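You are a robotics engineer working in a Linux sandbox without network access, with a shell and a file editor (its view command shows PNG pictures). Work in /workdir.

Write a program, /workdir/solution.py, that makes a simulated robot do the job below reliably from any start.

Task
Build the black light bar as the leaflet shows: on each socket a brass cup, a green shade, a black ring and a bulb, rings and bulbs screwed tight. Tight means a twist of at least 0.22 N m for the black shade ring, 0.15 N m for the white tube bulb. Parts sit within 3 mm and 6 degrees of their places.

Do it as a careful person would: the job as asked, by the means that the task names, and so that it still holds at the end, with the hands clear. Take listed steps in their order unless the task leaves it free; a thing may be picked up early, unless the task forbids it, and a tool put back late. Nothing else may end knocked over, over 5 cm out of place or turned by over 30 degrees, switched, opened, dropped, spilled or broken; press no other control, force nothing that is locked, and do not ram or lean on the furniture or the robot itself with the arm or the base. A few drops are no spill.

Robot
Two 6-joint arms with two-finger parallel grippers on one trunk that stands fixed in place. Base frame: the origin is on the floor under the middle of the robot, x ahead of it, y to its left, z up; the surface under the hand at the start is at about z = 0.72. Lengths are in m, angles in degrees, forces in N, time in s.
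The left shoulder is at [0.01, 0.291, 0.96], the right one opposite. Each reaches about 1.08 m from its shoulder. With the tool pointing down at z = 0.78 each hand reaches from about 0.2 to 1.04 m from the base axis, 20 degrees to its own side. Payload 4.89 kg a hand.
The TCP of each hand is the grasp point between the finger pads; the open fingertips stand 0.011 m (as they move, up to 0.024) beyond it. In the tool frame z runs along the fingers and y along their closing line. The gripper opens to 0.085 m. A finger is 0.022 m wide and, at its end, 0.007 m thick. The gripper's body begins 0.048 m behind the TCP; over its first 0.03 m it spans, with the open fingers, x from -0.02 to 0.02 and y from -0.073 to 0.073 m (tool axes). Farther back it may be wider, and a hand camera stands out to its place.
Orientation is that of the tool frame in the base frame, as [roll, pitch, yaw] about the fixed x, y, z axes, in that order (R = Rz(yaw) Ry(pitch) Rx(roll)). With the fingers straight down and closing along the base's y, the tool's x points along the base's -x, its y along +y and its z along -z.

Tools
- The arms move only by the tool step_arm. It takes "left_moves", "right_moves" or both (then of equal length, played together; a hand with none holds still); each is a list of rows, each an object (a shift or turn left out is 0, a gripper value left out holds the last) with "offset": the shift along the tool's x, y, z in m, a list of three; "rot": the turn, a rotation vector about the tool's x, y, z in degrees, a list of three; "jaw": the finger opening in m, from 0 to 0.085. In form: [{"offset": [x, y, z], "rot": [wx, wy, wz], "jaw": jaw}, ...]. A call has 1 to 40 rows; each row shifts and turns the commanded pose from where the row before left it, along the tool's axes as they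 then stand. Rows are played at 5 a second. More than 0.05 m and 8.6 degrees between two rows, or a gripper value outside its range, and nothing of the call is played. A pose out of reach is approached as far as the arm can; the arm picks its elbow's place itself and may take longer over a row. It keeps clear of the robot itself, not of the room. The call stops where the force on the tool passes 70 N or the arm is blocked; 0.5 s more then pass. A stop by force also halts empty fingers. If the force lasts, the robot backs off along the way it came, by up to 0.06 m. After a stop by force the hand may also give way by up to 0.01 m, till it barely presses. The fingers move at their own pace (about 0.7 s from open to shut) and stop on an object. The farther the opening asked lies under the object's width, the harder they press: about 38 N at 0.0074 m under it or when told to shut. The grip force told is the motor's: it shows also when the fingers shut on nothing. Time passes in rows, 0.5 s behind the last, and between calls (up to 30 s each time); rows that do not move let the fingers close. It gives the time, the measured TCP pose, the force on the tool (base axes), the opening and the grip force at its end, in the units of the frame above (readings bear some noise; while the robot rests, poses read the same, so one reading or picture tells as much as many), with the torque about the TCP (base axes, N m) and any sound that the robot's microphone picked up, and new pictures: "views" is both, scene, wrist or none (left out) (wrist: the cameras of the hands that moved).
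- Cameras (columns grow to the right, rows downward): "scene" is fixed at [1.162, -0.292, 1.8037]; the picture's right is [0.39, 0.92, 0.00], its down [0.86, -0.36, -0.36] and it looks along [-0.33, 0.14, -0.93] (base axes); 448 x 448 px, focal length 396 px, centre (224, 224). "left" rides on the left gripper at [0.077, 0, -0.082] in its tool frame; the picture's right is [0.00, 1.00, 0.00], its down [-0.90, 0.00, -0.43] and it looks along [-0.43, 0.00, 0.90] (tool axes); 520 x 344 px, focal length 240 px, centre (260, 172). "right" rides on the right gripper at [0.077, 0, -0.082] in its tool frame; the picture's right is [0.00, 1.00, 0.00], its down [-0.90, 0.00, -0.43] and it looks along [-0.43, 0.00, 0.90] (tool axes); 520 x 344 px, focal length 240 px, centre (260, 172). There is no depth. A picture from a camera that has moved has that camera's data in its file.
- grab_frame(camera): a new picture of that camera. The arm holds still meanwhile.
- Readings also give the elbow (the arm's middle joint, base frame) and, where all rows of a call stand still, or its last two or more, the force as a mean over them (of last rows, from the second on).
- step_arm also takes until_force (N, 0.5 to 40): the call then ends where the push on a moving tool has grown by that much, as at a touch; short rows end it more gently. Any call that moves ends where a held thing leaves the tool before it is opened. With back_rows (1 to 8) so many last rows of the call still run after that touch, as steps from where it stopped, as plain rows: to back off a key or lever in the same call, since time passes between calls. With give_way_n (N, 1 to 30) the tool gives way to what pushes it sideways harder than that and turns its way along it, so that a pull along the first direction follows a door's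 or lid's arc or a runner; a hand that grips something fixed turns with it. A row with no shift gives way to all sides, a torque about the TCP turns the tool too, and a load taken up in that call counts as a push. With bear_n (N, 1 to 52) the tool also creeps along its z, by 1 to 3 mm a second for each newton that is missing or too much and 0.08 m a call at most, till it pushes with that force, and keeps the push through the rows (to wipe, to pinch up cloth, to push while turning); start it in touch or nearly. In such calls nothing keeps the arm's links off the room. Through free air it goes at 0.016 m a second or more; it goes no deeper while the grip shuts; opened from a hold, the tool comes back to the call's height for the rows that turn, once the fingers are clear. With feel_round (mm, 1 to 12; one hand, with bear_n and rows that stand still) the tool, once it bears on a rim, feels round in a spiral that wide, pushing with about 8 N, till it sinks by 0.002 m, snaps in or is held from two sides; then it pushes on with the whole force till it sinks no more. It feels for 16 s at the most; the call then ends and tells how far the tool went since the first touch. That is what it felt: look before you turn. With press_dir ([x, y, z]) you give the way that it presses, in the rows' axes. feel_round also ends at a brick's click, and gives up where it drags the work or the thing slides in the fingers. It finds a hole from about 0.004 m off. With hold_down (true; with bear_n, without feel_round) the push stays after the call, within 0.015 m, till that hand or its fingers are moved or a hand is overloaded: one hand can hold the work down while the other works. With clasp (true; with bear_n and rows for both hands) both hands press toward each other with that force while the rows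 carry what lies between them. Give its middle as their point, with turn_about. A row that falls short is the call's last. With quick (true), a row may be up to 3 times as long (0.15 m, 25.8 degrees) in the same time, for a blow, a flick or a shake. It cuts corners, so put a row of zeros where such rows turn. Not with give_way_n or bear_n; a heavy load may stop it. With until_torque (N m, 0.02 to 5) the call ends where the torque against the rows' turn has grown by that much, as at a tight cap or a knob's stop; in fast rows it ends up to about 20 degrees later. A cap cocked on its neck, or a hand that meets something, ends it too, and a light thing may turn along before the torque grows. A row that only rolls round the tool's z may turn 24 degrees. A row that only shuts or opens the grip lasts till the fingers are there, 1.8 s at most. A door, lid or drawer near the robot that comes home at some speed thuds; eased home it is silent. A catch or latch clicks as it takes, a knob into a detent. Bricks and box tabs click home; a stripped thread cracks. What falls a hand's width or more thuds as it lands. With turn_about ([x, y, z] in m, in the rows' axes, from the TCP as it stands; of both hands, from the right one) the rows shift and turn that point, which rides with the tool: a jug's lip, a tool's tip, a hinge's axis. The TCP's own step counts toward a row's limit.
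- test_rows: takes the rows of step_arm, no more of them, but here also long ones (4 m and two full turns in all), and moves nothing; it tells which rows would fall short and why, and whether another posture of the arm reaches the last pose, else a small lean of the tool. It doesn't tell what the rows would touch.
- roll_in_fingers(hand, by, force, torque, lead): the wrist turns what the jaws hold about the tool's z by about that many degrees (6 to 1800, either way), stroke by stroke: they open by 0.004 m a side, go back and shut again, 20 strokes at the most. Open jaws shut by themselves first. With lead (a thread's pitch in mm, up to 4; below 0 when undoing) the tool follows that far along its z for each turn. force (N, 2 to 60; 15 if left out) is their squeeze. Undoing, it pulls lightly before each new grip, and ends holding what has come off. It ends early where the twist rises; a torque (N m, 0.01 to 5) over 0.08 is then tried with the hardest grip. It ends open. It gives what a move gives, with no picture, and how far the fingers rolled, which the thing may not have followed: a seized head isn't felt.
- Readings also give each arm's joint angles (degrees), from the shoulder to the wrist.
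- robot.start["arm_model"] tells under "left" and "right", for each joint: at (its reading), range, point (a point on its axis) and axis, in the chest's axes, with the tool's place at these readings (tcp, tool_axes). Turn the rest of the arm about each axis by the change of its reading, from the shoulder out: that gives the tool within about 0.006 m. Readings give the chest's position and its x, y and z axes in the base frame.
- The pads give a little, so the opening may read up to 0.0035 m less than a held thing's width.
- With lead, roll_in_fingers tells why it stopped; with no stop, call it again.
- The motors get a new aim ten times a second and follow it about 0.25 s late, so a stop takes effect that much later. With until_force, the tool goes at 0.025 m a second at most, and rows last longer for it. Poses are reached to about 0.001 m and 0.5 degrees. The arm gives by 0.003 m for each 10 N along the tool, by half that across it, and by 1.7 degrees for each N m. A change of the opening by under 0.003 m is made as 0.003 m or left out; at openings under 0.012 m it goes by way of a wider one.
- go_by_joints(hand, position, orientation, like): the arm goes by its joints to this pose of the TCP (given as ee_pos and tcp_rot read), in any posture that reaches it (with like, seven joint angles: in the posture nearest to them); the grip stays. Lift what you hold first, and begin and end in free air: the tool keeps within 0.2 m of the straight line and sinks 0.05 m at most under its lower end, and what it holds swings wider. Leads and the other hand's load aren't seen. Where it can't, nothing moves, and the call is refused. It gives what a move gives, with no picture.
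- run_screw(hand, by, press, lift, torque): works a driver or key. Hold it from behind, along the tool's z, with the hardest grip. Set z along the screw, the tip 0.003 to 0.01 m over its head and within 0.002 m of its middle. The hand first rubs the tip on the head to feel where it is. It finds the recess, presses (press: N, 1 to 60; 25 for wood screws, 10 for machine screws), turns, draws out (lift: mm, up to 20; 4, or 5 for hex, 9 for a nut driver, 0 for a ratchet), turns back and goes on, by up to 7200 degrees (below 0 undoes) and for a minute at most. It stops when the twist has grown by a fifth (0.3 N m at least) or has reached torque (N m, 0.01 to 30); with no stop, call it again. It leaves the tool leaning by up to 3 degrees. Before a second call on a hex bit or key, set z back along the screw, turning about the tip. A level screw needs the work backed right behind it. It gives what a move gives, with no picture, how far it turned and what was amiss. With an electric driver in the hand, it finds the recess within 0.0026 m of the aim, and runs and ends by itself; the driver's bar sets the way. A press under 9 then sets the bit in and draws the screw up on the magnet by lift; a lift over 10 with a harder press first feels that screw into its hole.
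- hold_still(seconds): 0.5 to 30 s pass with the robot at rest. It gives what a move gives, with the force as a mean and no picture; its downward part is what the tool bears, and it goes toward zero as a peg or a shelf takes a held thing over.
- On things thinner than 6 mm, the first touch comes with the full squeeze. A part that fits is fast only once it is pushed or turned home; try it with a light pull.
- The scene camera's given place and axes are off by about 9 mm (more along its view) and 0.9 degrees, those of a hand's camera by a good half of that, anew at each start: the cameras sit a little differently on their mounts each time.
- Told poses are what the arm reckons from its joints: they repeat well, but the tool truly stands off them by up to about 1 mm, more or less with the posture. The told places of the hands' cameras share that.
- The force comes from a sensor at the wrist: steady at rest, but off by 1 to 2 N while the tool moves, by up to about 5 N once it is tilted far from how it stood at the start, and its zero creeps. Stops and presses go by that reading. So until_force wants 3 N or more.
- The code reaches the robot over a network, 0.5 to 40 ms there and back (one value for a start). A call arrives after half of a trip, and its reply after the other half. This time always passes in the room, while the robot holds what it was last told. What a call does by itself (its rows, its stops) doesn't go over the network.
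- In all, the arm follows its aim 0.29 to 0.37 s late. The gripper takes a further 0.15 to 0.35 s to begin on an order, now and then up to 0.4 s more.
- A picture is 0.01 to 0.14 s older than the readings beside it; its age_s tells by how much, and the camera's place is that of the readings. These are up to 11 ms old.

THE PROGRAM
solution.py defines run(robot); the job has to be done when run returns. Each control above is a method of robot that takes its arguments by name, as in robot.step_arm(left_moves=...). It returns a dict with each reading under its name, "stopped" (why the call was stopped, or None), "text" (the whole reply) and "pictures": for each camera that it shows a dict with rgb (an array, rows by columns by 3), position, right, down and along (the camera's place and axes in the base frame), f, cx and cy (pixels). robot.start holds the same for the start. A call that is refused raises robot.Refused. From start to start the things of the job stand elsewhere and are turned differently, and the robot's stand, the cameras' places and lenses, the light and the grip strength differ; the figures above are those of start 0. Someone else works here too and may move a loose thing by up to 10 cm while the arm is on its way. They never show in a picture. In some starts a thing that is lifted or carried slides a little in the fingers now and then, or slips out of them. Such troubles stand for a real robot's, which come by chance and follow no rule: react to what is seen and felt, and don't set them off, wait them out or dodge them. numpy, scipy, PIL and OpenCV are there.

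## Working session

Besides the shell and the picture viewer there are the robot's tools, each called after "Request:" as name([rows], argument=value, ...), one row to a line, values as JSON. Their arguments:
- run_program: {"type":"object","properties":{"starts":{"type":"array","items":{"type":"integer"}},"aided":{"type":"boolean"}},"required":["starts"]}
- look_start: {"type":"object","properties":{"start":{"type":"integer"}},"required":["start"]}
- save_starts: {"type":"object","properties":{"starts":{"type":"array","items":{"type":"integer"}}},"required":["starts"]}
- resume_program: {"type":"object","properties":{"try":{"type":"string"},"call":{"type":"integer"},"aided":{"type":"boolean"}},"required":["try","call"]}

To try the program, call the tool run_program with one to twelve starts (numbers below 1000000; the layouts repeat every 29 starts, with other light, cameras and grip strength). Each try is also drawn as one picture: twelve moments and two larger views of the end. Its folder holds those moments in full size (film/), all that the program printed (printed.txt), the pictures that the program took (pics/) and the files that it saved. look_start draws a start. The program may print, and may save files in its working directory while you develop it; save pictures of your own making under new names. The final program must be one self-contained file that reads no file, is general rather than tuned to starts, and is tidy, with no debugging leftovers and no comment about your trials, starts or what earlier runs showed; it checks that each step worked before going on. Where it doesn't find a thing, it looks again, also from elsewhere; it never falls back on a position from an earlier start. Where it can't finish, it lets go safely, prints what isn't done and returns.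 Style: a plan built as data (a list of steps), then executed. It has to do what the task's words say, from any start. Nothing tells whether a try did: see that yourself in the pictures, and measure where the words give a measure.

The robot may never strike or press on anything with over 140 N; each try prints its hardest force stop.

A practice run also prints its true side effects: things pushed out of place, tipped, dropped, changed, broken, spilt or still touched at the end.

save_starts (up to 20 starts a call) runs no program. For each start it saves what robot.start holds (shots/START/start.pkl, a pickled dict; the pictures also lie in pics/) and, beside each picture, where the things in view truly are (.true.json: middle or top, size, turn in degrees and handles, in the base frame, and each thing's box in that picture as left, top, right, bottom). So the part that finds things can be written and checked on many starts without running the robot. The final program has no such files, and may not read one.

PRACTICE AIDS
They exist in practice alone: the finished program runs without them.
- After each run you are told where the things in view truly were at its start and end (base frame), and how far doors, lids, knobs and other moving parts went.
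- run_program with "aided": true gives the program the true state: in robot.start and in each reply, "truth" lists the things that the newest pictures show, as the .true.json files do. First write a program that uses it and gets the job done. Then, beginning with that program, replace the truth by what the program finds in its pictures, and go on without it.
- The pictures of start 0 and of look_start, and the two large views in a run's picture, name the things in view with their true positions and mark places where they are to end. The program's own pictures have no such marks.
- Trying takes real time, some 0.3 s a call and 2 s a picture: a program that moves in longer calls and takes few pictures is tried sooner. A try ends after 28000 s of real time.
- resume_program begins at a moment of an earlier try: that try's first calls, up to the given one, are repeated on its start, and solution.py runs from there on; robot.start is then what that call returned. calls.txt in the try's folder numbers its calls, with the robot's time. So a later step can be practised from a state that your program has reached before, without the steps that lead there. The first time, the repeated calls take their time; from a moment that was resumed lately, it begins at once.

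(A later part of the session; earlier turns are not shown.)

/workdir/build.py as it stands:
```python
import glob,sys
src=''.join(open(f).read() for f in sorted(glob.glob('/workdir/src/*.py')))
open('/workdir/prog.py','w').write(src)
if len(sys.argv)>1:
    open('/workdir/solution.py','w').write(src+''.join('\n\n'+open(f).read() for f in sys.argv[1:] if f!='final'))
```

```bash
cd /workdir && cat src/f_survey.py
```

```text
# ---------------------------------------------------------------- finding the things

WORK_AREA = (0.7, 0.0), (0.45, 0.8)         # middle and half size of the floor plan that the arms can reach
# Where the right hand looks from, higher than anything on the table: its place, yaw and pitch. The left one mirrors it.
LOOKOUTS = (((0.45, -0.3, 1.3), 45, -20), ((0.55, -0.3, 1.3), 90, 0), ((0.65, -0.4, 1.18), 45, 20), ((0.65, -0.15, 1.3), 0, -20))


def find_bar(view, centre, half):
    """The bar is where three sockets stand in a row. Returns its agreement and the bar as it appears."""
    spots = patch(centre, half, KINDS["socket"].grid)
    sockets = [thing.pose[:3, 3] for _, thing in candidates([view], "socket", [STANDING], spots, [], 8)]
    found = []
    for a, b in combinations(sockets, 2):
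        steps = np.linalg.norm(b - a) / (SOCKETS[1] - SOCKETS[0])
        for middle in [(a + b) / 2] if abs(steps - 2) < 0.15 else [a, b] if abs(steps - 1) < 0.08 else []:
            bar = Thing("bar", shift(middle) @ turn(Z, np.degrees(np.arctan2(*(b - a)[1::-1]))))
            Fit({bar: ROUGHLY}).run([(view, bar)], [], 0.006)
            found.append((view.agreement(bar, [], 0.8), bar))
    return max(found, key=lambda pair: pair[0], default=(0.0, None))


def bar_sightings(views, centre, half):
    """The views that show the bar at about the same place, each with the bar as it appears there."""
    def near(bar):
        return [(view, other) for view, other in seen if np.linalg.norm((other.middle - bar.middle)[:2]) < 0.05]

    seen = []
    for view in views:
        agreement, bar = find_bar(view, centre, half)
        if agreement > SEEN:
            seen.append((view, bar))
        if agreement > SURE:
            centre, half = bar.middle, 0.2
    return max((near(bar) for _, bar in seen), key=len, default=[])


def like_bar(apparent, bar):
    """The pose of an apparent bar, turned end for end if it runs against the known one."""
    return apparent.pose @ turn(Z, 180 * (apparent.pose[:3, 0] @ bar.pose[:3, 0] < 0))


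def on_table_top(pose):
    return shift(pose[:3, 3] * (1, 1, 0)) @ STANDING @ turn(Z, np.degrees(np.arctan2(*pose[1::-1, 0])))


def find_more(views, kind, rests, spots, known, count):
    """Up to count things of a kind that the views show and that are not known yet, each with its agreement."""
    for thing in known:
        spots = spots[thing.distance(spots + place(rests[0], KINDS[kind].middle * Z)) > 0.008]
    found = candidates(views, kind, rests, spots, known, count)
    if kind == "bulb":
        for block, hole in product([thing for thing in known if thing.kind == "block"], BLOCK_HOLES):
            bulb = Thing(kind, block.pose @ shift((hole, 0, 0.004)))
            best = witnesses(views, bulb, known)
            snap(best, bulb, known, IN_BLOCK, 0.005)
            if not overlaps(bulb, known):
                found.append((accord(best, bulb, known, 0.6), bulb))
    return distinct(found)[:count]


class TableMap:
    """Where the views show bare table, on a grid that runs along and across the bar."""

    STEP = 0.01

    def __init__(self, views, bar, things):
        self.pose = bar.pose
        self.along, self.across = np.arange(-80, 81) * self.STEP, np.arange(-70, 71) * self.STEP
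        self.points = place(self.pose, np.stack(np.meshgrid(self.along, self.across, [0.0], indexing="ij"), -1)[:, :, 0])
        sample = bar.distance(self.points) < 0.12
        votes = np.zeros((2,) + sample.shape)
        for view in views:
            seen = view.shows(self.points.reshape(-1, 3), things, 0.008).reshape(sample.shape)
            colour = np.log(view.sample(cv2.GaussianBlur(view.rgb, (0, 0), 1.0), view.pixels(self.points)) + 8)
            if (seen & sample).sum() > 100:
                colour -= np.median(colour[seen & sample], axis=0)
                light = colour.mean(-1)
                tint = np.linalg.norm(colour - light[..., None], axis=-1)
                votes += seen, seen & (tint < 0.11) & (np.abs(light) < 0.8)
        self.seen, self.bare = cells = np.array([votes[0] > 0, votes[1] > 0.7 * votes[0]])
        self.sides = [self.edge(self.across, *cells[:, np.abs(self.along) < 0.45].sum(1), way) for way in (-1, 1)]
        self.within = (self.across > self.sides[0] + 0.025) & (self.across < self.sides[1] - 0.025)
        self.ends = [self.edge(self.along, *cells[..., self.within].sum(2), way) for way in (-1, 1)]

    def edge(self, places, seen, bare, way):
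        """How far one way the table is seen to go: till strip after strip shows next to nothing of it."""
        order = np.flatnonzero((places * way > 0) & (seen >= 18))[::way]
        if not len(order):
            raise Trouble("too little of the table is to be seen")
        gain = np.cumsum(np.minimum(bare[order] / seen[order] / 0.25 - 1, 1))
        going = np.logical_and.accumulate(np.maximum.accumulate(gain) - gain < 5)
        return places[order[gain[going].argmax()]] + way * self.STEP / 2

    def spots(self, step, inset):
        """Spots on the floor plan that lie this far inside the table's edges."""
        low, high = np.array([self.ends, self.sides]).T
        return place(self.pose, patch((low + high) / 2, (high - low) / 2 - inset, step)) * (1, 1, 0)

    def open_spots(self, step):
        """Spots on the table where a part could be, which leaves out the middle of any clutter."""
        spots = self.spots(step, 0.012)
        clutter = cv2.blur((self.seen & ~self.bare).astype(np.float32), (13, 13))
        cells = np.rint((local(self.pose, spots)[:, :2] - (self.along[0], self.across[0])) / self.STEP).astype(int)
        return spots[clutter[tuple(np.clip(cells, 0, np.array(clutter.shape) - 1).T)] < 0.62]

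    def bounds(self, things, free):
        """Places to keep out of: a wall where the table isn't seen to go on, and whatever else stands beyond the job.

        The free points are known to lie on this side of any wall."""
        def beyond(way, start, height):
            return Box((0.5, 2.0, height), self.pose @ shift((way * (start + 0.5), 0, 0)))

        boxes = []
        unknown = (self.seen & ~self.bare)[:, self.within].sum(1) >= 5
        unknown |= self.seen[:, self.within].mean(1) < 0.3
        for way, end in zip((-1, 1), self.ends):
            job = max(way * local(self.pose, thing.middle)[0] + min(KINDS[thing.kind].size, 0.06) for thing in things)
            clear = min(way * self.along[unknown & (way * self.along > job + 0.02)], default=0.8) - 0.015
            if way * end < self.along[-1] - 0.06:
                boxes.append(beyond(way, max(way * end, job - 0.02, *(way * local(self.pose, free)[:, 0])) + 0.033, 2.0))
            if clear < way * end - 0.06:
                boxes += [beyond(way, clear, 0.1), beyond(way, clear + 0.17, 0.3)]
        return boxes


class Eyes:
    """Finds the things and keeps the room's record of them true."""

    def __init__(self, rig, room, hands):
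        self.rig, self.room, self.hands = rig, room, hands
        self.views, self.sightings, self.phantoms = [], [], []
        self.table, self.tours = None, 0

    def tour(self):
        """Take views of the whole table from the lookouts, turned a little differently each time."""
        self.views, aside = [], (0, -12, 8)[self.tours % 3]
        self.tours += 1
        for hand in self.hands:
            make_way(self.hands, None)
            for spot, yaw, pitch in LOOKOUTS:
                tool = shift(spot * hand.arm.mirror) @ turn(Z, (yaw + aside) * hand.arm.mirror[1]) @ turn(Y, 180 + pitch)
                hand.sweep([hand.joints, hand.arm.joints(tool)])
                self.views.append(hand.look())
            hand.sweep([hand.joints, Arm.PARKED])

    def survey(self):
        """Find the bar, the leaflet, the bulb block, the edges of the table and the parts in the views of the tour."""
        seen = bar_sightings(self.views, *WORK_AREA)
        if len(seen) < 3:
            raise Trouble("the bar is nowhere to be seen")
        self.room.things, self.sightings = [Thing("bar", on_table_top(seen[0][1].pose))], []
        self.align(seen)
        self.find_furniture("leaflet", patch(self.room.bar.middle, 0.48, KINDS["leaflet"].grid))
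        self.find_furniture("block", patch(self.room.bar.middle, 0.5, KINDS["block"].grid))
        self.map_table()
        self.complete(self.views, SEEN + 0.1)
        self.map_table()

    def align(self, seen):
        """Fit the bar and the cameras' mounts to these further sightings of the bar and to the earlier ones."""
        bar = self.room.bar
        self.sightings += [view.match(Thing("bar", like_bar(apparent, bar)), [], 2)._replace(thing=bar) for view, apparent in seen]
        for hand in self.hands:
            hand.mount.pose = np.eye(4)
        fit = Fit({bar: ON_TABLE._replace(shifts=(1, 1, 1e-4)), **{hand.mount: HAND_CAMERA for hand in self.hands}})
        for slack in (30, 5, 1):
            fit.solve(self.sightings, slack)
        fit.run([(match.view, bar) for match in self.sightings], [], 0.003)
        if np.median([match.view.agreement(bar, []) for match in self.sightings]) < SEEN:
            raise Trouble("the views of the sockets don't agree")

    def find_furniture(self, kind, spots):
        """Find the one thing of this kind anew; if the views don't show it, it is taken to be where it last was."""
        others = [thing for thing in self.room.things if thing.kind != kind]
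        for agreement, thing in find_more(self.views, kind, usual_rests(kind), spots, others, 1):
            if agreement > SEEN:
                self.room.things = others + [thing]
        if not self.room.all(kind):
            raise Trouble(f"the {kind} is nowhere to be seen")

    def map_table(self):
        self.table = TableMap(self.views, self.room.bar, self.room.things)
        parked = np.concatenate([centres + side * radii[:, None] * Y for centres, radii in self.room.idle.values() for side in (-1, 1)])
        self.room.bounds = self.table.bounds(self.room.things, parked)
        self.room.spots = self.table.spots(0.02, 0.075)

    def calibrate(self, planner):
        """Learn exactly how the hand cameras sit by looking at the sockets from close by and from several sides."""
        seen = []
        for hand in self.hands:
            views = [self.look_from(hand, tool) for tool in planner.calibration_views(hand)]
            close = bar_sightings(views, self.room.bar.middle, 0.23)
            if len(close) < 4 or np.linalg.norm((close[0][1].middle - self.room.bar.middle)[:2]) > 0.05:
                raise Trouble(f"the {hand.side} camera saw too little of the sockets")
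            seen += close
        self.align(seen)
        self.room.doubt = 0.0

    def missing(self):
        return [kind for kind in ("shade", "bulb", "cup", "ring") if len(self.room.all(kind)) < len(SOCKETS)]

    def complete(self, views, least, fallen=False, near=None):
        """Add the missing parts that these views show; only a look from near by may overrule an earlier one."""
        things = self.room.things
        for kind in self.missing():
            spots = self.table.open_spots(KINDS[kind].grid)
            if near is not None:
                spots = spots[np.linalg.norm(spots[:, :2] - near[:2], axis=1) < 0.2]
            count = len(SOCKETS) - len(self.room.all(kind)) + len(self.phantoms)
            found = find_more(views, kind, usual_rests(kind), spots, things, count)
            if fallen and kind in ("cup", "ring"):
                found += find_more(views, kind, yawed(kind, lying(kind), 180), spots, things, count)
            for agreement, thing in sorted(found, key=lambda pair: -pair[0]):
                fooled = near is None and any(np.linalg.norm(thing.middle - spot) < 0.02 for spot in self.phantoms)
                if agreement > least and kind in self.missing() and not fooled and not overlaps(thing, things):
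                    things.append(thing)

    def refit(self, views, thing, least):
        """Bring a thing on the table to where the views show it, if that is near where it was; returns whether it is."""
        in_block = thing.kind == "bulb" and thing.axis[2] > 0.8
        freedom = IN_BLOCK._replace(shifts=(0.01, 0.01, 1e-4)) if in_block else ON_TABLE
        agreement, pose = locate(views, thing, self.room.without(thing), freedom, nudges(0.006, 0.012))
        if agreement > least:
            thing.pose = pose
        thing.proven |= agreement > GOOD
        return agreement > least

    def in_sight(self, views, thing):
        return any(view.share(thing, self.room.things) > 0.5 for view in views)

    def look_from(self, hand, tool):
        make_way(self.hands, hand)
        hand.travel(tool)
        return hand.look()

    def look_round(self, view, target):
        """Refit a part and its neighbours from a close view; those that have gone are sought near by."""
        things = self.room.things
        if target.socket is not None:
            self.refit_bar([view])
        near = [thing for thing in self.room.on_table() + self.room.all("block")
                if thing is target or thing.distance(target.middle) < 0.1 and self.in_sight([view], thing)]
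        for thing in near:
            least = 0.2 if thing is not target else LIKELY if thing.dim else SEEN
            if not self.refit([view], thing, least) and thing.kind in PARTS:
                things.remove(thing)
                self.complete([view], GOOD, near=target.middle)
                if thing.kind in self.missing() and thing is target:
                    self.phantoms.append(thing.middle)
                    raise Trouble(f"a {thing.kind} is not where it was thought to be")
                if thing.kind in self.missing():
                    things.append(thing)

    def take_stock(self, planner):
        """Bring the record up to date with the views of the tour; what they show poorly or not at all is looked at closely."""
        views = self.views
        if self.refit_bar(views) < LIKELY:
            self.seek_bar(views)
        for thing in self.room.all("leaflet") + self.room.all("block"):
            if not self.refit(views, thing, SEEN):
                self.find_furniture(thing.kind, patch(thing.middle, 0.15, KINDS[thing.kind].grid))
        for thing in self.room.on_table():
            if self.in_sight(views, thing) and not self.refit(views, thing, LIKELY):
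                self.room.things.remove(thing)
        self.complete(views, SEEN + 0.1)
        self.complete(views, SEEN + 0.1, fallen=True)
        self.seek_on_sockets(planner)
        self.seek(planner)
        self.complete(views, LIKELY, fallen=True)
        if self.missing():
            raise Trouble(f"a {self.missing()[0]} is nowhere to be seen")
        self.map_table()
        for thing in self.room.on_table():
            if thing in self.room.things and not thing.proven and not (self.refit(views, thing, GOOD) and thing.proven):
                vantage = planner.vantage(self.hands, thing.middle, 0.25)
                if not vantage:
                    self.room.things.remove(thing)
                    self.phantoms.append(thing.middle)
                    raise Trouble(f"what looks like a {thing.kind} lies out of reach")
                self.look_round(self.look_from(*vantage), thing)

    def seek(self, planner):
        for spot in sorted(self.table.spots(0.2, 0.1), key=lambda spot: np.linalg.norm(spot - self.room.bar.middle)):
            vantage = self.missing() and planner.vantage(self.hands, spot + TABLE * Z)
            if vantage:
                self.complete([self.look_from(*vantage)], SEEN + 0.1, fallen=True, near=spot)

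    def seek_on_sockets(self, planner):
        for kind in self.missing():
            for socket in self.room.open_to(Thing(kind, STANDING)):
                thing = Thing(kind, self.room.seat(socket, SOCKET_TOP), socket=socket)
                if kind in self.missing():
                    self.room.things.append(thing)
                    if not self.inspect(thing, [], self.hands, planner):
                        self.room.things.remove(thing)

    def seek_bar(self, views):
        """Find the bar anew after it has been shifted."""
        seen = bar_sightings(views, self.room.bar.middle, 0.3)
        if len(seen) >= 3:
            self.room.move_bar(on_table_top(like_bar(seen[0][1], self.room.bar)))
            self.refit_bar(views)

    def refit_bar(self, views):
        """Bring the bar, with what is on it, to where the views show it; returns the agreement."""
        bar = self.room.bar
        agreement, pose = locate(views, bar, self.room.without(bar), NEARLY_FIXED, nudges(0.005), 0.05)
        if agreement > LIKELY:
            self.room.move_bar(pose)
        return agreement

    def refit_hold(self, view, hand):
        """See how the part sits in the fingers, between which it may have slid; returns the agreement."""
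        thing, axes = hand.held, hand.pose[:3, :3]
        freedom = Freedom((0.004, 0.0005, 0.004), (4 if thing.kind == "shade" else 0.7, 1.5 if thing.kind == "bulb" else 5, 0.7), axes)
        slides = shift([length * way @ axes[:, [0, 2, 1]].T for length in (0.005, 0.01) for way in spokes(np.arange(8) * np.pi / 4)])
        agreement, pose = locate([view], thing, self.room.without(thing), freedom, slides, enough=0.87, toll=8)
        if agreement > LIKELY:
            thing.pose, hand.hold = pose, np.linalg.inv(pose) @ hand.pose
        return agreement

    def seating(self, views, thing):
        """How well, and in what pose, views show a part on its socket: on the axis or, failing that, hung up askew."""
        def fitted(pose, freedom, reach):
            trial = Thing(thing.kind, pose)
            Fit({trial: freedom}).run([(view, trial) for view in views], others, reach)
            return accord(views, trial, others), trial.pose

        part, others, top = PARTS[thing.kind], self.room.without(thing), self.room.seat(thing.socket, SOCKET_TOP)
        fits = [fitted(self.room.seat(thing.socket, height), ON_SOCKET, 0.004) for height in {part.set_down, part.home, SOCKET_TOP}]
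        if max(agreement for agreement, _ in fits) < SURE and len(views) > 1 and thing.kind in ("cup", "ring"):
            for off, way in product((0.006, 0.018), spokes(np.arange(8) * np.pi / 4)):
                askew = shift(off * way) @ about(top[:3, 3], turn(np.cross(Z, way), 29)) @ top @ shift(-0.008 * Z)
                fits.append(fitted(askew, ANYHOW, 0.006))
        possible = [fit for fit in fits if fit[1][2, 3] > TABLE + part.home - SEAT_SLACK]
        return max(possible, key=lambda fit: fit[0], default=(0.0, thing.pose))

    def inspect(self, thing, views, hands, planner):
        """See how a part sits on its socket, from a second side unless all is plainly well; returns whether it is there."""
        def sits():
            return gap(seat, pose)[0] < SEAT_SLACK and angle(pose[:3, 2], Z) < 10

        seat = self.room.seat(thing.socket, PARTS[thing.kind].set_down)
        agreement, pose = self.seating(views, thing) if views else (0.0, seat)
        for _ in range(2 - len(views)):
            vantage = not (agreement > SURE and sits()) and planner.vantage(hands, thing.middle, 0.2, *views)
            if vantage:
                views = views + [self.look_from(*vantage)]
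                agreement, pose = self.seating(views, thing)
        if agreement > SEEN + 0.05:
            thing.seated, thing.pose = sits(), seat if sits() else pose
        return agreement > SEEN + 0.05
```

```bash
cd /workdir && cat src/g_job.py; cat hooks/dev.py hooks/slip.py; cat landed.py vw.py st.py; cat tp/tplan3.txt | tail -40
```

```text
# -------------------------------------------------------------------------- the job

class Job:
    """The steps of the job. Each checks its own result, raises Trouble if it isn't right, and may be tried again."""

    def __init__(self, robot):
        start = robot.start
        arms = [Arm(side, np.add(start["arm_model"][side]["point"][0], start["chest position"])) for side in ("left", "right")]
        self.rig, self.room = Rig(robot), Room(arms)
        self.hands = [Hand(self.rig, self.room, arm) for arm in arms]
        self.eyes, self.planner = Eyes(self.rig, self.room, self.hands), Planner(self.room)

    def hand_of(self, arm):
        """The hand of an arm, the other arm having made way for it."""
        hand = self.hands[self.room.arms.index(arm)]
        make_way(self.hands, hand)
        return hand

    def clear_view(self):
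        parked = Arm.PARKED
        for hand in self.hands:
            rise = hand.arm.tool(parked)[2, 3] - hand.pose[2, 3]
            hand.line(shift(max(rise, 0) * Z) @ hand.pose)
            hand.sweep([hand.joints, parked])

    def tour(self):
        self.eyes.tour()

    def survey(self):
        self.eyes.survey()

    def calibrate(self):
        self.eyes.calibrate(self.planner)

    def take_stock(self):
        self.eyes.take_stock(self.planner)

    def make_room(self):
        """Move the parts that would be out of reach behind the shades."""
        for _ in range(2 * len(SOCKETS)):
            move = self.planner.early_move()
            if not move:
                return
            self.carry(move)

    def fit(self, kind, count):
        """Bring parts of a kind to the sockets until this many sit there."""
        for _ in range(8):
            if len(self.room.seated(kind)) >= count:
                return
            self.carry(self.planner.next_move(kind))
        raise Trouble(f"no {kind} got to its socket")

    def screw(self, kind, count):
        """Screw parts of a kind down until this many are tight; one whose thread doesn't take is set on anew."""
        for _ in range(5):
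            self.fit(kind, count)
            slack = [thing for thing in self.room.seated(kind) if not thing.tight]
            if not slack:
                return
            self.tighten(slack[0])
        raise Trouble(f"the {kind} doesn't get tight")

    def carry(self, move):
        """Make one carry, unless a close look at the part shows that it has to be planned anew."""
        hand, before = self.hand_of(move.arm), move.thing.pose
        hand.set_jaw(move.grasp.opening)
        hand.travel(self.planner.part_view(hand, table_tracks(move.pick[None])[0, -1], move.thing))
        self.eyes.look_round(hand.look(), move.thing)
        move = move.thing in self.room.things and gap(before, move.thing.pose)[0] < 0.015 and self.planner.kept(move, before)
        if move:
            self.take(hand, move)
            if move.socket is None:
                self.put_down(hand, move.drop)
            else:
                self.put_on(hand, move.socket, move.drop)

    def take(self, hand, move):
        thing, (pick, _, near, hover) = move.thing, table_tracks(move.pick[None])[0]
        if gap(hand.pose, hover)[0] > 0.02:
            hand.travel(hover)
        hand.line(near)
        hand.reach_down(pick, thing)
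        hand.grip(thing, move.grasp, pick)
        if thing.socket is not None and not self.draw_off(hand):
            self.leave(hand, thing.socket)
            thing.seated |= thing.kind in SCREWING
            raise Trouble(f"the {thing.kind} holds fast on its socket")
        thing.socket, thing.rolled = None, 0.0
        hand.line(hover, 0.01)

    def put_down(self, hand, drop):
        """Lay the held part on the table."""
        thing = hand.held
        drop, near, _, hover = table_tracks(drop[None])[0]
        hand.travel(hover)
        hand.line(near, 0.01)
        hand.feel(shift(-0.003 * Z) @ drop, 5)
        hand.release(hand.grasp.opening)
        thing.pose = resting(thing)
        hand.line(hover, 0.01)

    def put_on(self, hand, socket, drop):
        """Set the held part on a socket, let go, and see that it sits there.

        A bulb that sinks past the mouth of the thread would only spin there, so it is taken on to another socket."""
        thing = hand.held
        while self.set_on(hand, socket, drop) < -SEAT_SLACK and thing.kind == "bulb":
            thing.refused.add(socket)
            untried = [other for other in self.room.open_to(thing) if other not in thing.refused]
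            goal = self.planner.best_socket(hand.arm, thing, hand.hold, untried)
            if not goal or not self.draw_off(hand):
                break
            socket, drop, _ = goal
        self.leave(hand, socket)

    def set_on(self, hand, socket, drop):
        """Bring the held part down on a socket by sight and by feel; returns how far over its seat it stops."""
        thing = hand.held
        for miss in (0, 0.004, -0.004):     # a part may slide unseen along the camera's line of sight
            hand.travel(self.planner.socket_view(hand, socket_tracks(thing.kind, drop[None])[0, -1], socket))
            view = hand.look()
            self.eyes.refit_hold(view, hand)
            if self.eyes.refit_bar([view]) < LIKELY:
                raise Trouble("the socket is not where it was")
            cost, drop = self.planner.set_on(hand.arm, thing, hand.hold, socket, like=drop)
            if not np.isfinite(cost):
                raise Trouble(f"the {thing.kind} has shifted too far in the fingers")
            aim = shift(miss * unit(np.cross(drop[:3, 1], Z))) @ drop
            hand.travel(socket_tracks(thing.kind, aim[None])[0, -1])
            if self.insert(hand, aim) or not self.draw_off(hand):
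                return hand.pose[2, 3] - drop[2, 3]
        raise Trouble(f"the {thing.kind} doesn't go onto its socket")

    def insert(self, hand, drop):
        """Lower the held part till it bears, feeling for the opening if it stops short; returns whether it is in."""
        depth = SOCKET_TOP - PARTS[hand.held.kind].set_down
        hand.line(shift((depth + 0.006) * Z) @ drop, 0.005)
        for force in (6, 9):
            hand.feel(shift((drop[2, 3] - 0.009 - hand.pose[2, 3]) * Z) @ hand.pose, force)
            if hand.pose[2, 3] - drop[2, 3] < 0.003:
                return True
        felt = hand.play([Hand.STILL] * 5, bear_n=8, feel_round=5, press_dir=(-hand.pose[2, :3]).tolist())["stopped"]
        short = hand.pose[2, 3] - drop[2, 3]
        hand.line(shift(0.003 * Z) @ hand.pose)     # this takes the push off
        return short < (depth - 0.005 if "held from two sides" in (felt or "") else 0.004)

    def clear_of_socket(self, hand, thing):
        """The pose over the hand's present one at which a part's foot would be well over the socket."""
        return shift(max(TABLE + SOCKET_TOP + 0.015 - thing.pose[2, 3], 0.02) * Z) @ hand.pose

    def draw_off(self, hand):
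        """Lift the held part off a socket with a pull that is too light to lift the bar; returns whether it comes."""
        return not hand.feel(self.clear_of_socket(hand, hand.held), 6)

    def leave(self, hand, socket):
        """Let go of the part on a socket and look at it. One that doesn't sit right stays loose, to be taken again."""
        thing, part = hand.held, PARTS[hand.held.kind]
        hand.release(release_opening(thing.kind))
        thing.pose, thing.socket = self.room.seat(socket, part.set_down), socket
        hand.line(self.clear_of_socket(hand, thing), 0.008)
        if not self.eyes.inspect(thing, [hand.look()], [hand], self.planner):
            self.room.things.remove(thing)
            raise Trouble(f"the {thing.kind} is not on its socket")
        if thing.pose[2, 3] < TABLE + part.set_down - SEAT_SLACK:
            self.room.note_refusal(thing)

    def tighten(self, thing):
        """Screw a part down until the twist rises. One that jams before the end of its thread is undone again."""
        part, hand = PARTS[thing.kind], self.reach_over(thing)
        fast = self.roll(hand, thing)
        jammed = fast and thing.rolled < 0.7 * part.thread
        if jammed:
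            self.rig.call("roll_in_fingers", hand=hand.side, by=-thing.rolled - 360, force=30, lead=-part.pitch)
            hand.set_jaw(part.width + 0.01)
            thing.pose = self.room.seat(thing.socket, part.set_down)
        elif not fast:
            self.room.note_refusal(thing)
        thing.tight = thing.seated = fast and not jammed
        hand.line(shift(0.044 * Z) @ hand.pose, 0.008)

    def reach_over(self, thing):
        """Put open fingers round a part on its socket from above; returns the hand."""
        arm, tool = self.planner.over_socket(thing, self.room.arms)
        hand = self.hand_of(arm)
        hand.set_jaw(PARTS[thing.kind].width + 0.01)
        hand.travel(shift(0.035 * Z) @ tool)
        self.eyes.refit_bar([hand.look()])
        _, tool = self.planner.over_socket(thing, [arm])
        hand.line(shift(0.025 * Z) @ tool, 0.008)
        hand.reach_down(tool, thing)
        return hand

    def roll(self, hand, thing):
        """Turn a part till it withstands its twist twice running; returns False if it goes on turning instead."""
        part = PARTS[thing.kind]
        for _ in range(8):
            reply = self.rig.call("roll_in_fingers", hand=hand.side, by=max(1.1 * part.thread - thing.rolled, 300),
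                                  force=18, torque=part.twist, lead=part.pitch)
            stop, rolled = reply["stopped"], reply.get("fingers rolled", 0.0)
            if stop and "torque asked for" not in stop:
                raise Trouble(f"screwing the {thing.kind} stopped: {stop}")
            thing.rolled += rolled
            thing.pose = self.room.seat(thing.socket, max(part.set_down - part.pitch * thing.rolled / 360_000, part.home))
            if stop and rolled < 40:
                return True
            if not stop and thing.rolled > 1.3 * part.thread:
                break
        return False

    def withdraw(self):
        for hand in self.hands:
            hand.park()

    def let_go(self):
        """After trouble: get the fingers clear, and lay down what they hold."""
        for hand in self.hands:
            if not hand.held:
                hand.set_jaw(min(hand.opening + 0.004, 0.085))
            hand.back_off()
            if hand.held:
                self.eyes.refit_hold(hand.look(), hand)
                self.put_down(hand, self.planner.set_down(hand.arm, hand.held, [hand.grasp._replace(pose=hand.hold), hand.grasp]))

    def recover(self):
        self.let_go()
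        self.tour()
        if self.room.doubt:
            self.survey()
        else:
            self.take_stock()


def resting(thing):
    """The pose in which a part that is let go just over the table comes to rest."""
    spot = shift(thing.middle * (1, 1, 0))
    if thing.axis[2] > 0.8:
        return spot @ STANDING
    return spot @ turn(Z, np.degrees(np.arctan2(thing.axis[1], thing.axis[0]))) @ lying(thing.kind)


class Step(NamedTuple):
    title: str
    action: object
    arguments: tuple = ()


def build_plan():
    """The leaflet's order: all cups, all shades, the rings, the bulbs."""
    plan = [Step("raise the arms", Job.clear_view),
            Step("look the table over", Job.tour),
            Step("find the bar and the parts", Job.survey),
            Step("calibrate the cameras", Job.calibrate),
            Step("make sure of every part", Job.take_stock)]
    for kind, part in PARTS.items():
        if kind == "shade":
            plan.append(Step("move the parts that the shades would shut in", Job.make_room))
        for count, which in enumerate(("first", "second", "third"), 1):
            plan.append(Step(f"put on the {which} {kind}", Job.fit, (kind, count)))
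            if part.pitch:
                plan.append(Step(f"screw the {which} {kind} tight", Job.screw, (kind, count)))
    return plan + [Step("move the hands clear", Job.withdraw)]


def attempt(job, step, tries=7):
    """Do a step, recovering from trouble between tries; returns whether it is done."""
    for number in range(tries):
        try:
            if number:
                job.recover()
            step.action(job, *step.arguments)
            return True
        except Exception as trouble:     # whatever it is, the hands must not be left as they are
            print(f"Trouble with '{step.title}': {trouble}.")
    return False


def run(robot):
    job, plan = Job(robot), build_plan()
    for index, step in enumerate(plan):
        if not attempt(job, step):
            for action in (job.let_go, job.withdraw):
                try:
                    action()
                except Exception as trouble:
                    print(f"While letting go: {trouble}.")
            print("Not done: " + "; ".join(left.title for left in plan[index:]) + ".")
            return
    print("The light bar is built.")
# development hook: logs to log.txt, pickles views; never part of the final program
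import pickle,time,functools,sys
np.set_printoptions(precision=4,suppress=True,linewidth=200)
_LOG=open('log.txt','w');_T0=time.time();_S={'truth':[],'n':0,'job':None,'pic':0}
_NAMES={'brass socket cup':'cup','green enamel shade':'shade','black shade ring':'ring','white tube bulb':'bulb','bulb block':'block','leaflet':'leaflet','black light bar':'bar'}
def log(*a):
    j=_S['job'];print(f"[{_S['n']} {j.rig.readings.get('time_s',0):.0f}s/{time.time()-_T0:.0f}]",*a,file=_LOG,flush=True)
def terr(t):
    c=[x for x in _S['truth'] if _NAMES.get(x['name'])==t.kind]
    if not c: return '-'
    x=min(c,key=lambda x:np.linalg.norm(np.array(x['centre'])-t.middle))
    return f"{np.round((t.middle-x['centre'])*1000,1)} tilt {angle(t.axis,Z):.0f}/{x['tilt']}"
_call=Rig.call
def call(self,control,**kw):
    r=_call(self,control,**kw);_S['n']+=1
    if r.get('pictures'):
        _S['truth']=r.get('truth',[]);_S['lastpics']=r['pictures']
    if r['stopped'] or control=='roll_in_fingers' or 'sound' in str(r.keys()) or 'leant' in str(r.keys()):
        s=kw.get('hand') or ('left' if 'left_moves' in kw else 'right')
        log('   ',control,{k:v for k,v in kw.items() if not k.endswith('moves') and k!='press_dir'},(r['stopped'] or '').replace('the force on the tool changed by as much as was asked','TOUCH').split('; the commanded')[0],r.get(s+'_ee_pos'),r.get(s+'_tcp_rot'),'F',r.get(s+'_wrist_force'),'jaw',r.get(s+'_opening'),{k:v for k,v in r.items() if not k.startswith(('left','right','chest','pictures','text','truth','time_s','stopped'))})
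    return r
Rig.call=call
_vinit=View.__init__
def vinit(self,picture,mount,shields):
    _vinit(self,picture,mount,shields);j=_S['job'];self.n=_S['n']
    pickle.dump(dict(picture=picture,mount=mount.pose,shields=shields,truth=_S['truth'],things=[(t.kind,t.pose,t.socket) for t in j.room.things],state=[dict(vars(t)) for t in j.room.things],
        hands=[(h.side,h.pose,h.opening,h.held and j.room.things.index(h.held),h.hold) for h in j.hands]),open(f"view{_S['n']:04d}.pkl",'wb'))
View.__init__=vinit
_jinit=Job.__init__
def jinit(self,robot): _jinit(self,robot);_S['job']=self
Job.__init__=jinit
def wrap(cls,name,after):
    f=getattr(cls,name)
    @functools.wraps(f)
    def g(*a,**k):
        r=f(*a,**k);after(r,*a,**k);return r
    setattr(cls,name,g)
def _room(r,e,*a):
    for m in [h.mount for h in e.hands]: log('   mount',m.pose[:3,3]*1000,Rotation.from_matrix(m.pose[:3,:3]).as_rotvec(degrees=True))
    log('   bar',e.room.bar.middle,len(e.sightings))
def _stock(r,e,p):
    log('   stock',' '.join(f'{t.kind}({t.middle[0]:.3f},{t.middle[1]:.3f}){accord(witnesses(e.views,t,e.room.without(t)),t,e.room.without(t)):.2f}' for t in e.room.things if t.socket is None))
    log('   table',np.round(e.table.sides,2),np.round(e.table.ends,2),[(round(float(b.pose[1,3]),2),float(b.half[2])) for b in e.room.bounds],'phantoms',e.phantoms)
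wrap(Eyes,'survey',_room);wrap(Eyes,'calibrate',_room);wrap(Eyes,'take_stock',_stock)
wrap(Job,'tighten',lambda r,j,t:log('    TIGHT' if t.tight else '    NOTTIGHT',t.kind,t.socket,t.rolled))
wrap(Eyes,'refit',lambda r,e,v,t,l:(len(v)==1 or not r) and log('    refit',len(v),t.kind,r,f'{v[0].agreement(t,e.room.things):.2f}',t.middle,terr(t)))
wrap(Eyes,'refit_bar',lambda r,e,v:log('    bar',f'{r:.2f}',e.room.bar.middle,f'{np.degrees(np.arctan2(*e.room.bar.pose[1::-1,0])):.2f}'))
def _hold(r,e,v,h):
    nom=Thing(h.held.kind,h.pose@np.linalg.inv(_S['hold0']))
    log('    hold',h.held.kind,f'{r:.2f}','slide',(h.held.middle-nom.middle)@h.pose[:3,:3]*1000,f'{angle(h.held.axis,nom.axis):.1f}deg','err',terr(h.held))
wrap(Eyes,'refit_hold',_hold)
wrap(Eyes,'seating',lambda r,e,v,t:log('    seating',t.kind,t.socket,f'{r[0]:.2f} {r[1][2,3]-TABLE:.4f}',terr(Thing(t.kind,r[1]))))
wrap(Planner,'next_move',lambda m,*a:log('  move',m.thing.kind,m.thing.middle,m.arm.side,f'cost {m.cost:.1f} pitch {angle(m.pick[:3,2],-Z):.0f} open {m.grasp.opening:.3f} socket',m.socket))
wrap(Planner,'early_move',lambda m,*a:m and log('  early',m.thing.kind,m.thing.middle,m.arm.side,f'cost {m.cost:.1f}',m.drop[:3,3]))
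wrap(Hand,'grip',lambda r,h,t,g,p:(log('    grip',h.opening),_S.update(hold0=h.hold)))
wrap(Planner,"part_view",lambda r,p,h,hv,t:gap(r,hv)[0]>0 and log("    peek",(r-hv)[:3,3],h.sight(hv).share(t,p.room.things),h.sight(r).share(t,p.room.things)))
wrap(Job,'draw_off',lambda r,j,h:log('    draw_off',r))
wrap(Job,'insert',lambda r,j,h,d:log('    insert',r,(h.pose[:3,3]-d[:3,3])*1000,h.reading('wrist_force')))
_attempt=attempt
def attempt(job,step,tries=7):
    log(step.title);return _attempt(job,step,tries)
_print=print
def print(*a,**k):
    if not k: log('!!!',*a)
    if sys.exc_info()[0] not in (None,Trouble):
        import traceback;log(traceback.format_exc());_print(traceback.format_exc())
    _print(*a,**k)
# practice only: drop parts on purpose to exercise the recovery
_Z={'left':None,'n':0,'rng':None}
_SLIPS=4;_P={'cup':.4,'shade':.3,'ring':.35,'bulb':.2}
def _arm(r,h,t,g,p):
    if _Z['rng'] is None: _Z['rng']=np.random.default_rng(int(abs(h.pose[0,3])*1e6))
    _Z['left']=_Z['rng'].uniform(.09,.3) if _Z['n']<_SLIPS and _Z['rng'].random()<_P[t.kind] else None
wrap(Hand,'grip',_arm)
_play=Hand.play
def play(self,rows,**o):
    if self.held and _Z['left'] is not None and not o:
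        rows=[dict(r) for r in rows]
        for i,r in enumerate(rows):
            _Z['left']-=np.linalg.norm(r.get('offset',[0]))
            if _Z['left']<0:
                rows[max(i-2,0)]['jaw']=min(self.grasp.width+.03,.085);_Z['left']=None;_Z['n']+=1
                rows=rows[:i+3]+[Hand.STILL]*4;log('SLIP',self.held.kind);_Z['show']=self.held.kind;break
    return _play(self,rows,**o)
Hand.play=play
def _where(r,e):
    k=_Z.pop('show',None)
    if k:
        seen={}
        for v in e.views:
            for x in pickle.load(open(f'view{v.n:04d}.pkl','rb'))['truth']:
                if _NAMES.get(x['name'])==k: seen[tuple(x['centre'])]=x['tilt']
        log('LANDED',k,seen)
wrap(Eyes,'tour',_where)
def attempt(job,step,tries=7):
    log(step.title);return _attempt(job,step,4)
from vw import *
CASES=[('41_323',82,(0.829,-0.402,0.747)),('41_323',140,(0.7,-0.312,0.736)),('41_329',111,(0.933,-0.342,0.746)),('41_336',81,(0.92,-0.19,0.746)),('41_330',227,(0.576,0.1,0.757)),('41_333',187,(0.747,-0.031,0.768)),('41_340',216,(0.728,-0.238,0.758))]
if __name__=='__main__':
  ims=[]
  for r,n,p in CASES:
    p=np.array(p);best=[]
    for k in nums(r):
        if n-22<k<n+40:
            v=load(r,k)
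            if v.shows(p[None],[])[0] and (v.pixels(p)>40).all() and (v.pixels(p)<(480,300)).all(): best.append((v.scale(p),k,v))
    best.sort(key=lambda x:-x[0])
    for s,k,v in best[:2]: ims.append(cv2.resize(crop(raw(v,2),v,p,int(s*.11),2),(340,340),interpolation=cv2.INTER_CUBIC));print(r,k,round(s))
  mont(ims,'v/a.png',5)
# load pickled views of a run
import pickle,glob,sys,re
from world import *
from mont import mont
def rundir(r):
    a=str(r).split("_");return glob.glob(f"/workdir/runs/{int(a[0]):03d}_start"+(a[1] if a[1:] else "*"))[0]
def load(r,n,mount=None):
    d=pickle.load(open(f'{rundir(r)}/view{n:04d}.pkl','rb'))
    v=View(d['picture'],mount or Mount(d['mount']),d['shields']);v.n=n;v.d=d
    v.things=[Thing(k,p,socket=s) for k,p,s in d['things']]
    return v
def nums(r): return sorted(int(re.findall(r'(\d+)\.pkl',f)[0]) for f in glob.glob(f'{rundir(r)}/view*.pkl'))
def raw(v,scale=1): return cv2.resize(np.asarray(v.d['picture']['rgb'],np.uint8)[...,::-1],None,fx=scale,fy=scale,interpolation=cv2.INTER_CUBIC)
def crop(im,v,p,half,scale):
    c=((v.pixels(p)+.5)*scale).astype(int);h=half*scale
    return cv2.copyMakeBorder(im,h,h,h,h,cv2.BORDER_CONSTANT)[max(c[1],0):max(c[1],0)+2*h,max(c[0],0):max(c[0],0)+2*h]
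if __name__=='__main__':
    r=sys.argv[1];ns=[int(a) for a in sys.argv[2:] if a.isdigit()];sc=2 if len(ns)<=2 else 1
    vs=[load(r,n) for n in ns]
    mont([raw(v,sc) if 'raw' in sys.argv else draw(v,v.things,sc) for v in vs],'v/a.png',1 if sc==2 else 3 if len(ns)>4 else 2,labels=ns)
# room as the program knew it at a pickled view
from vw import *
def room_at(r,n):
    s=int(r.split('_')[1]);tr=full_room(s%29);d=load(r,n).d
    tr.things=[Thing(**t) for t in d['state']];return tr
    (0, 2, 1) 13s bR0.0/36>1>0>2[r0] bR0.4/36>0[r0] bL0.3/36>1[r0]
    (1, 0, 2) 10s bR0.0/36>1>0[r0] bL0.3/29>1[r0] bL0.3/36>2[r0]
    (1, 2, 0) 19s bR0.0/36>1>0>2[r0] bR0.4/36>0>1[r0] bL3.4/36* bR0.3/43>0[r0]
    (2, 0, 1) 5s bR0.0/36>1>0[r0] bL0.3/29>1>2[r0] bL0.3/36>1[r0]
    (2, 1, 0) 36s bR0.0/36>1[r0] bR0.4/36>2[r0] bL3.4/36* bR0.3/43>0[r0]
2 19s cR0.4/7>1 cR0.7/14>0 cR1.5/21>2 sR0.0/0>1 sL0.0/0>2 sR0.0/0>0 rR0.6/0>0[r0] rR0.6/0>2[l0] rR0.8/7>1[r0]
    (0, 1, 2) 8s bL0.4/29>0>1>2[l0] bL0.7/29>0>1[r0] bL1.3/29>0[r0]
    (0, 2, 1) 8s bL0.4/29>0>1[r0] bL0.7/29>0>2[l0] bL1.3/29>0[r0]
    (1, 0, 2) 4s bL0.4/29>0>1>2[l0] bL0.7/29>0[r0] bL0.5/29>1[r0]
    (1, 2, 0) 4s bL0.4/29>0[r0] bL0.4/29>1[r0] bL0.7/29>2[l0]
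    (2, 0, 1) 3s bL0.4/29>0>1[r0] bL0.7/29>0[r0] bL0.4/29>2[l0]
    (2, 1, 0) 3s bL0.4/29>0[r0] bL0.4/29>1>2[l0] bL0.7/29>1[r0]
3 9s cR0.2/0>1 cR0.2/0>0 cR1.0/14>2 sR0.0/0>0 sL0.0/0>2 sR0.0/0>1 rR0.8/0>0[r0] rR1.2/14>1[r0] rR2.0/21>2[l0]
    (0, 1, 2) 11s bR0.0/36>1[r0] bL1.5/31>2[l0] bL3.3/9* bL0.3/29>0[r0]
    (0, 2, 1) 11s bR0.0/36>1>0>2[l0] bL1.5/31>1[r0] bL3.3/9* bL0.3/29>0[r0]
    (1, 0, 2) 11s bR0.0/36>1>0[r0] bL1.5/31>2[l0] bL3.4/9* bL0.3/29>1[r0]
    (1, 2, 0) 16s bR0.0/36>1>0>2[l0] bL1.5/31>1>0[r0] bL3.4/9* bL0.3/29>1[r0]
    (2, 0, 1) 16s bR0.0/36>1>0[r0] bL1.5/31>2>1[r0] bL3.4/9* bL0.3/29>2[l0]
    (2, 1, 0) 15s bR0.0/36>1[r0] bL1.5/31>2>0[r0] bL3.4/9* bL0.3/29>2[l0]
4 8s cR0.2/0>1 cR0.2/0>0 cR0.4/7>2 sR0.0/0>1 sR0.0/0>0 sL0.0/0>2 rR0.9/7>0[r0] rR2.1/21>2[r0] rR2.9/28>1[r0]
    (0, 1, 2) 11s bL0.9/29>1[r0] bL1.6/36>2[r0] bL4.0/40* bR0.3/36>0[r0]
    (0, 2, 1) 11s bL0.9/29>1>2[r0] bL1.6/36>1[r0] bL4.0/40* bR0.3/36>0[r0]
    (1, 0, 2) 12s bL0.9/29>1>2>0[r0] bL0.8/31>2[r0] bL3.7/40* bR0.3/36>1[r0]
    (1, 2, 0) 13s bL0.9/29>1>2[r0] bL1.6/36>1>0[r0] bL3.7/40* bR0.3/36>1[r0]
    (2, 0, 1) 12s bL0.9/29>1>2>0[r0] bL0.8/31>2>1[r0] bL3.7/40* bR0.3/36>2[r0]
    (2, 1, 0) 14s bL0.9/29>1[r0] bL1.6/36>2>0[r0] bL3.7/40* bR0.3/36>2[r0]
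5 13s cR0.2/0>1 cR1.3/21>2 cR1.3/21>0 sR0.0/0>1 sR0.0/0>0 sR0.0/0>2 rR0.6/0>2[l0] rR1.1/7>0[r0] rR2.0/21>1[r0]
    (0, 1, 2) 18s bL0.3/36>2>0[r0] bL1.0/30>2>1[r0] bR3.1/31* bL0.5/30>2[l0]
    (0, 2, 1) 18s bL0.3/36>2>0[r0] bL1.0/30>2[l0] bR3.1/31* bL0.5/36>1[r0]
    (1, 0, 2) 18s bL0.3/36>2>0>1[r0] bL1.0/30>2>0[r0] bR3.1/31* bL0.5/30>2[l0]
    (1, 2, 0) 19s bL0.3/36>2>0>1[r0] bL1.0/30>2[l0] bR3.1/31* bL0.5/36>0[r0]
    (2, 0, 1) 17s bL0.3/36>2[l0] bL1.1/30>0[r0] bR3.1/31* bL0.5/36>1[r0]
    (2, 1, 0) 18s bL0.3/36>2[l0] bL1.1/30>0>1[r0] bR3.1/31* bL0.5/36>0[r0]
6 11s cL0.3/0>1 cL0.3/0>0 cL1.0/7>2 sL0.0/0>0 sR0.0/0>1 sL0.0/0>2 rL0.6/0>0[l0] rL0.8/7>1[r0] rL2.1/21>2[l0]
    (0, 1, 2) 18s bR0.3/50>2>1[r0] bR0.6/29>2[l0] bR3.2/31* bL0.1/29>0[l0]
    (0, 2, 1) 19s bR0.3/50>2[l0] bR0.6/29>1[r0] bR3.2/31* bL0.1/29>0[l0]
    (1, 0, 2) 18s bR0.3/50>2>1>0[l0] bR0.2/29>2[l0] bR3.1/31* bR0.1/29>1[r0]
    (1, 2, 0) 18s bR0.3/50>2[l0] bR0.6/29>1>0[l0] bR3.1/31* bR0.1/29>1[r0]
    (2, 0, 1) 17s bR0.3/50>2>1>0[l0] bR0.2/29>2>1[r0] bR3.1/31* bR0.1/29>2[l0]
    (2, 1, 0) 18s bR0.3/50>2>1[r0] bR0.6/29>2>0[l0] bR3.1/31* bR0.1/29>2[l0]
```

```bash
cd /workdir && grep -c '' tp/tplan3.txt; grep -n '!!!' tp/tplan3.txt | cut -c1-220 | head -20; grep -c '^[0-9]' tp/tplan3.txt; pgrep -af tplan; python3 build.py hooks/dev.py && tail -3 solution.py && cat summ.py world.py ed.py
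```

```text
84
12
    if sys.exc_info()[0] not in (None,Trouble):
        import traceback;log(traceback.format_exc());_print(traceback.format_exc())
    _print(*a,**k)
import sys,glob,re
for d in sorted(glob.glob(f'/workdir/runs/{int(sys.argv[1]):03d}_start*'),key=lambda d:int(d.split('start')[1])):
    L=open(d+'/log.txt').read().splitlines();s=int(d.split('start')[1])
    print(f'== {s} (layout {s%29})',L[-1][:90],'tight:',[round(float(l.split()[-1])) for l in L if ' TIGHT' in l])
    for l in L:
        if ('!!!' in l and 'is built' not in l) or 'STRUCK' in l or 'NOTTIGHT' in l or 'insert False' in l or 'thud' in l: print('   ',l[:190])
    p=open(d+'/printed.txt').read()
    if 'Traceback' in p: print(p[-900:])
# offline helpers: rooms from the truth
import pickle,numpy as np
from prog import *
from tab import truth
np.set_printoptions(precision=4,suppress=True,linewidth=200)
NAMES={'brass socket cup':'cup','green enamel shade':'shade','black shade ring':'ring','white tube bulb':'bulb','bulb block':'block','leaflet':'leaflet'}
FLIP=(6,11,12,19,27)
def true_thing(t,flip=False):
    k=NAMES.get(t['name']);c=np.array(t['centre'],float)
    if k is None: return None
    if k=='bulb' and t['tilt']>45:
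        return Thing(k,shift((c[0],c[1],0))@turn(Z,t['yaw']-90)@lying(k))
    if k=='block': return Thing(k,shift((c[0],c[1],TABLE))@turn(Z,t['yaw']+90))
    if k=='leaflet': return Thing(k,shift((c[0],c[1],TABLE))@turn(Z,t['yaw']))
    return Thing(k,shift(c-KINDS[k].middle*Z))
def true_room(i):
    d=pickle.load(open(f'/workdir/shots/{i}/start.pkl','rb'))
    arms=[Arm(s,np.array(d['arm_model'][s]['point'][0] if isinstance(d['arm_model'][s],dict) and 'point' in d['arm_model'][s] else d['arm_model'][s]['joints'][0]['point'])+d['chest position']) for s in ('left','right')]
    room=Room(arms);T=truth(i)
    room.things=[x for x in (true_thing(t) for t in T) if x]
    return room,T,d
if __name__=='__main__':
    d=pickle.load(open('shots/0/start.pkl','rb'));print(d.keys());print(d['arm_model']['left'])
    for i in range(29):
        T=truth(i);print(i,[(t['name'],t['centre'],t['yaw']) for t in T if t['name'] not in NAMES or t['name'] in('bulb block','leaflet')],len([t for t in T if NAMES.get(t['name']) in PARTS]))
BAR={}
def true_bar(i,T):
    for t in T:
        if t['name']=='black light bar': return np.array(t['centre'][:2]),t['yaw']
    b=[t for t in T if t['name']=='bulb block'][0]['centre']
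    return np.array({1:(.85,-.21),17:(.85,-.11),23:(.8,-.11)}.get(i,(b[0]+.07,b[1]-.3))),90
def full_room(i):
    d=pickle.load(open(f'/workdir/shots/{i}/start.pkl','rb'))
    arms=[Arm(s,np.array(d['arm_model'][s]['point'][0])+d['chest position']) for s in ('left','right')]
    room=Room(arms);T=truth(i)
    room.things=[x for x in (true_thing(t) for t in T) if x]
    c,yaw=true_bar(i,T)
    bar=Thing('bar',shift((*c,TABLE))@turn(Z,yaw));room.things.append(bar)
    room.bounds=[Box((.5,2,2),bar.pose@shift((-.53-.5,0,0))),Box((.5,2,.1),bar.pose@shift((.55+.5,0,0))),Box((.5,2,.3),bar.pose@shift((.74+.5,0,0)))]
    g=np.stack(np.meshgrid(np.arange(-.43,.48,.02),np.arange(-.12,.46,.02),[0]),-1).reshape(-1,3)
    room.spots=place(bar.pose,g)*(1,1,0);room.doubt=0.0
    return room
def why(room,arm,tool,hand,without=()):
    q=arm.joints(tool)
    if not arm.in_range(q): return f'range {np.round(q)}'
    c,r,own=arm.balls(q,hand);res=[(own,'own',-1),]
    def add(d,name): k=int(np.argmin(d));res.append((d[k],name,k-21))
    add(c[:,2]-TABLE-r,'table')
    for n,b in enumerate(room.bounds): add(b.distance(c)-r,f'bound{n}')
    for t in room.things:
        if t not in without: add(t.distance(c)-r,t.kind)
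    res.sort(key=lambda x:x[0])
    return f'{np.round(q)} '+' '.join(f'{n}:{k}:{d*1000:.1f}' for d,n,k in res[:3])
def draw(view,things,scale=2,known=None):
    im=cv2.resize(np.clip(view.rgb,0,255).astype(np.uint8)[...,::-1],None,fx=scale,fy=scale,interpolation=cv2.INTER_CUBIC).copy()
    for t in things:
        m=view.match(t,things if known is None else known,2)
        good=(m.weights>.3)&(abs(m.misses())<1)
        for p,g in zip((view.pixels(place(t.pose,m.points))+.5)*scale,good):
            x,y=int(p[0]),int(p[1]);im[max(y-scale//3,0):y+1+scale//3,max(x-scale//3,0):x+1+scale//3]=(0,255,0) if g else (0,0,255)
    return im
def arm_shields(room,d):
    cs,rs=[],[]
    for a in room.arms:
        p=frame(Rotation.from_euler('xyz',d[a.side+'_tcp_rot'],degrees=True).as_matrix(),d[a.side+'_ee_pos'])
        c,r,_=a.balls(a.joints(p),hand_balls(.085));cs.append(c);rs.append(r)
    return np.concatenate(cs),np.concatenate(rs)
def sub(f,a,b):
    s=open(f).read();assert s.count(a)==1,(f,a,s.count(a));open(f,'w').write(s.replace(a,b))
def between(f,a,b,new):
    s=open(f).read();i=s.index(a);j=s.index(b,i) if b else len(s);open(f,'w').write(s[:i]+new+s[j:])
A,B,C,D,H,F,G=['src/'+n+'.py' for n in ('a_shapes','b_arm','c_plan','d_vision','e_hand','f_survey','g_job')]
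```

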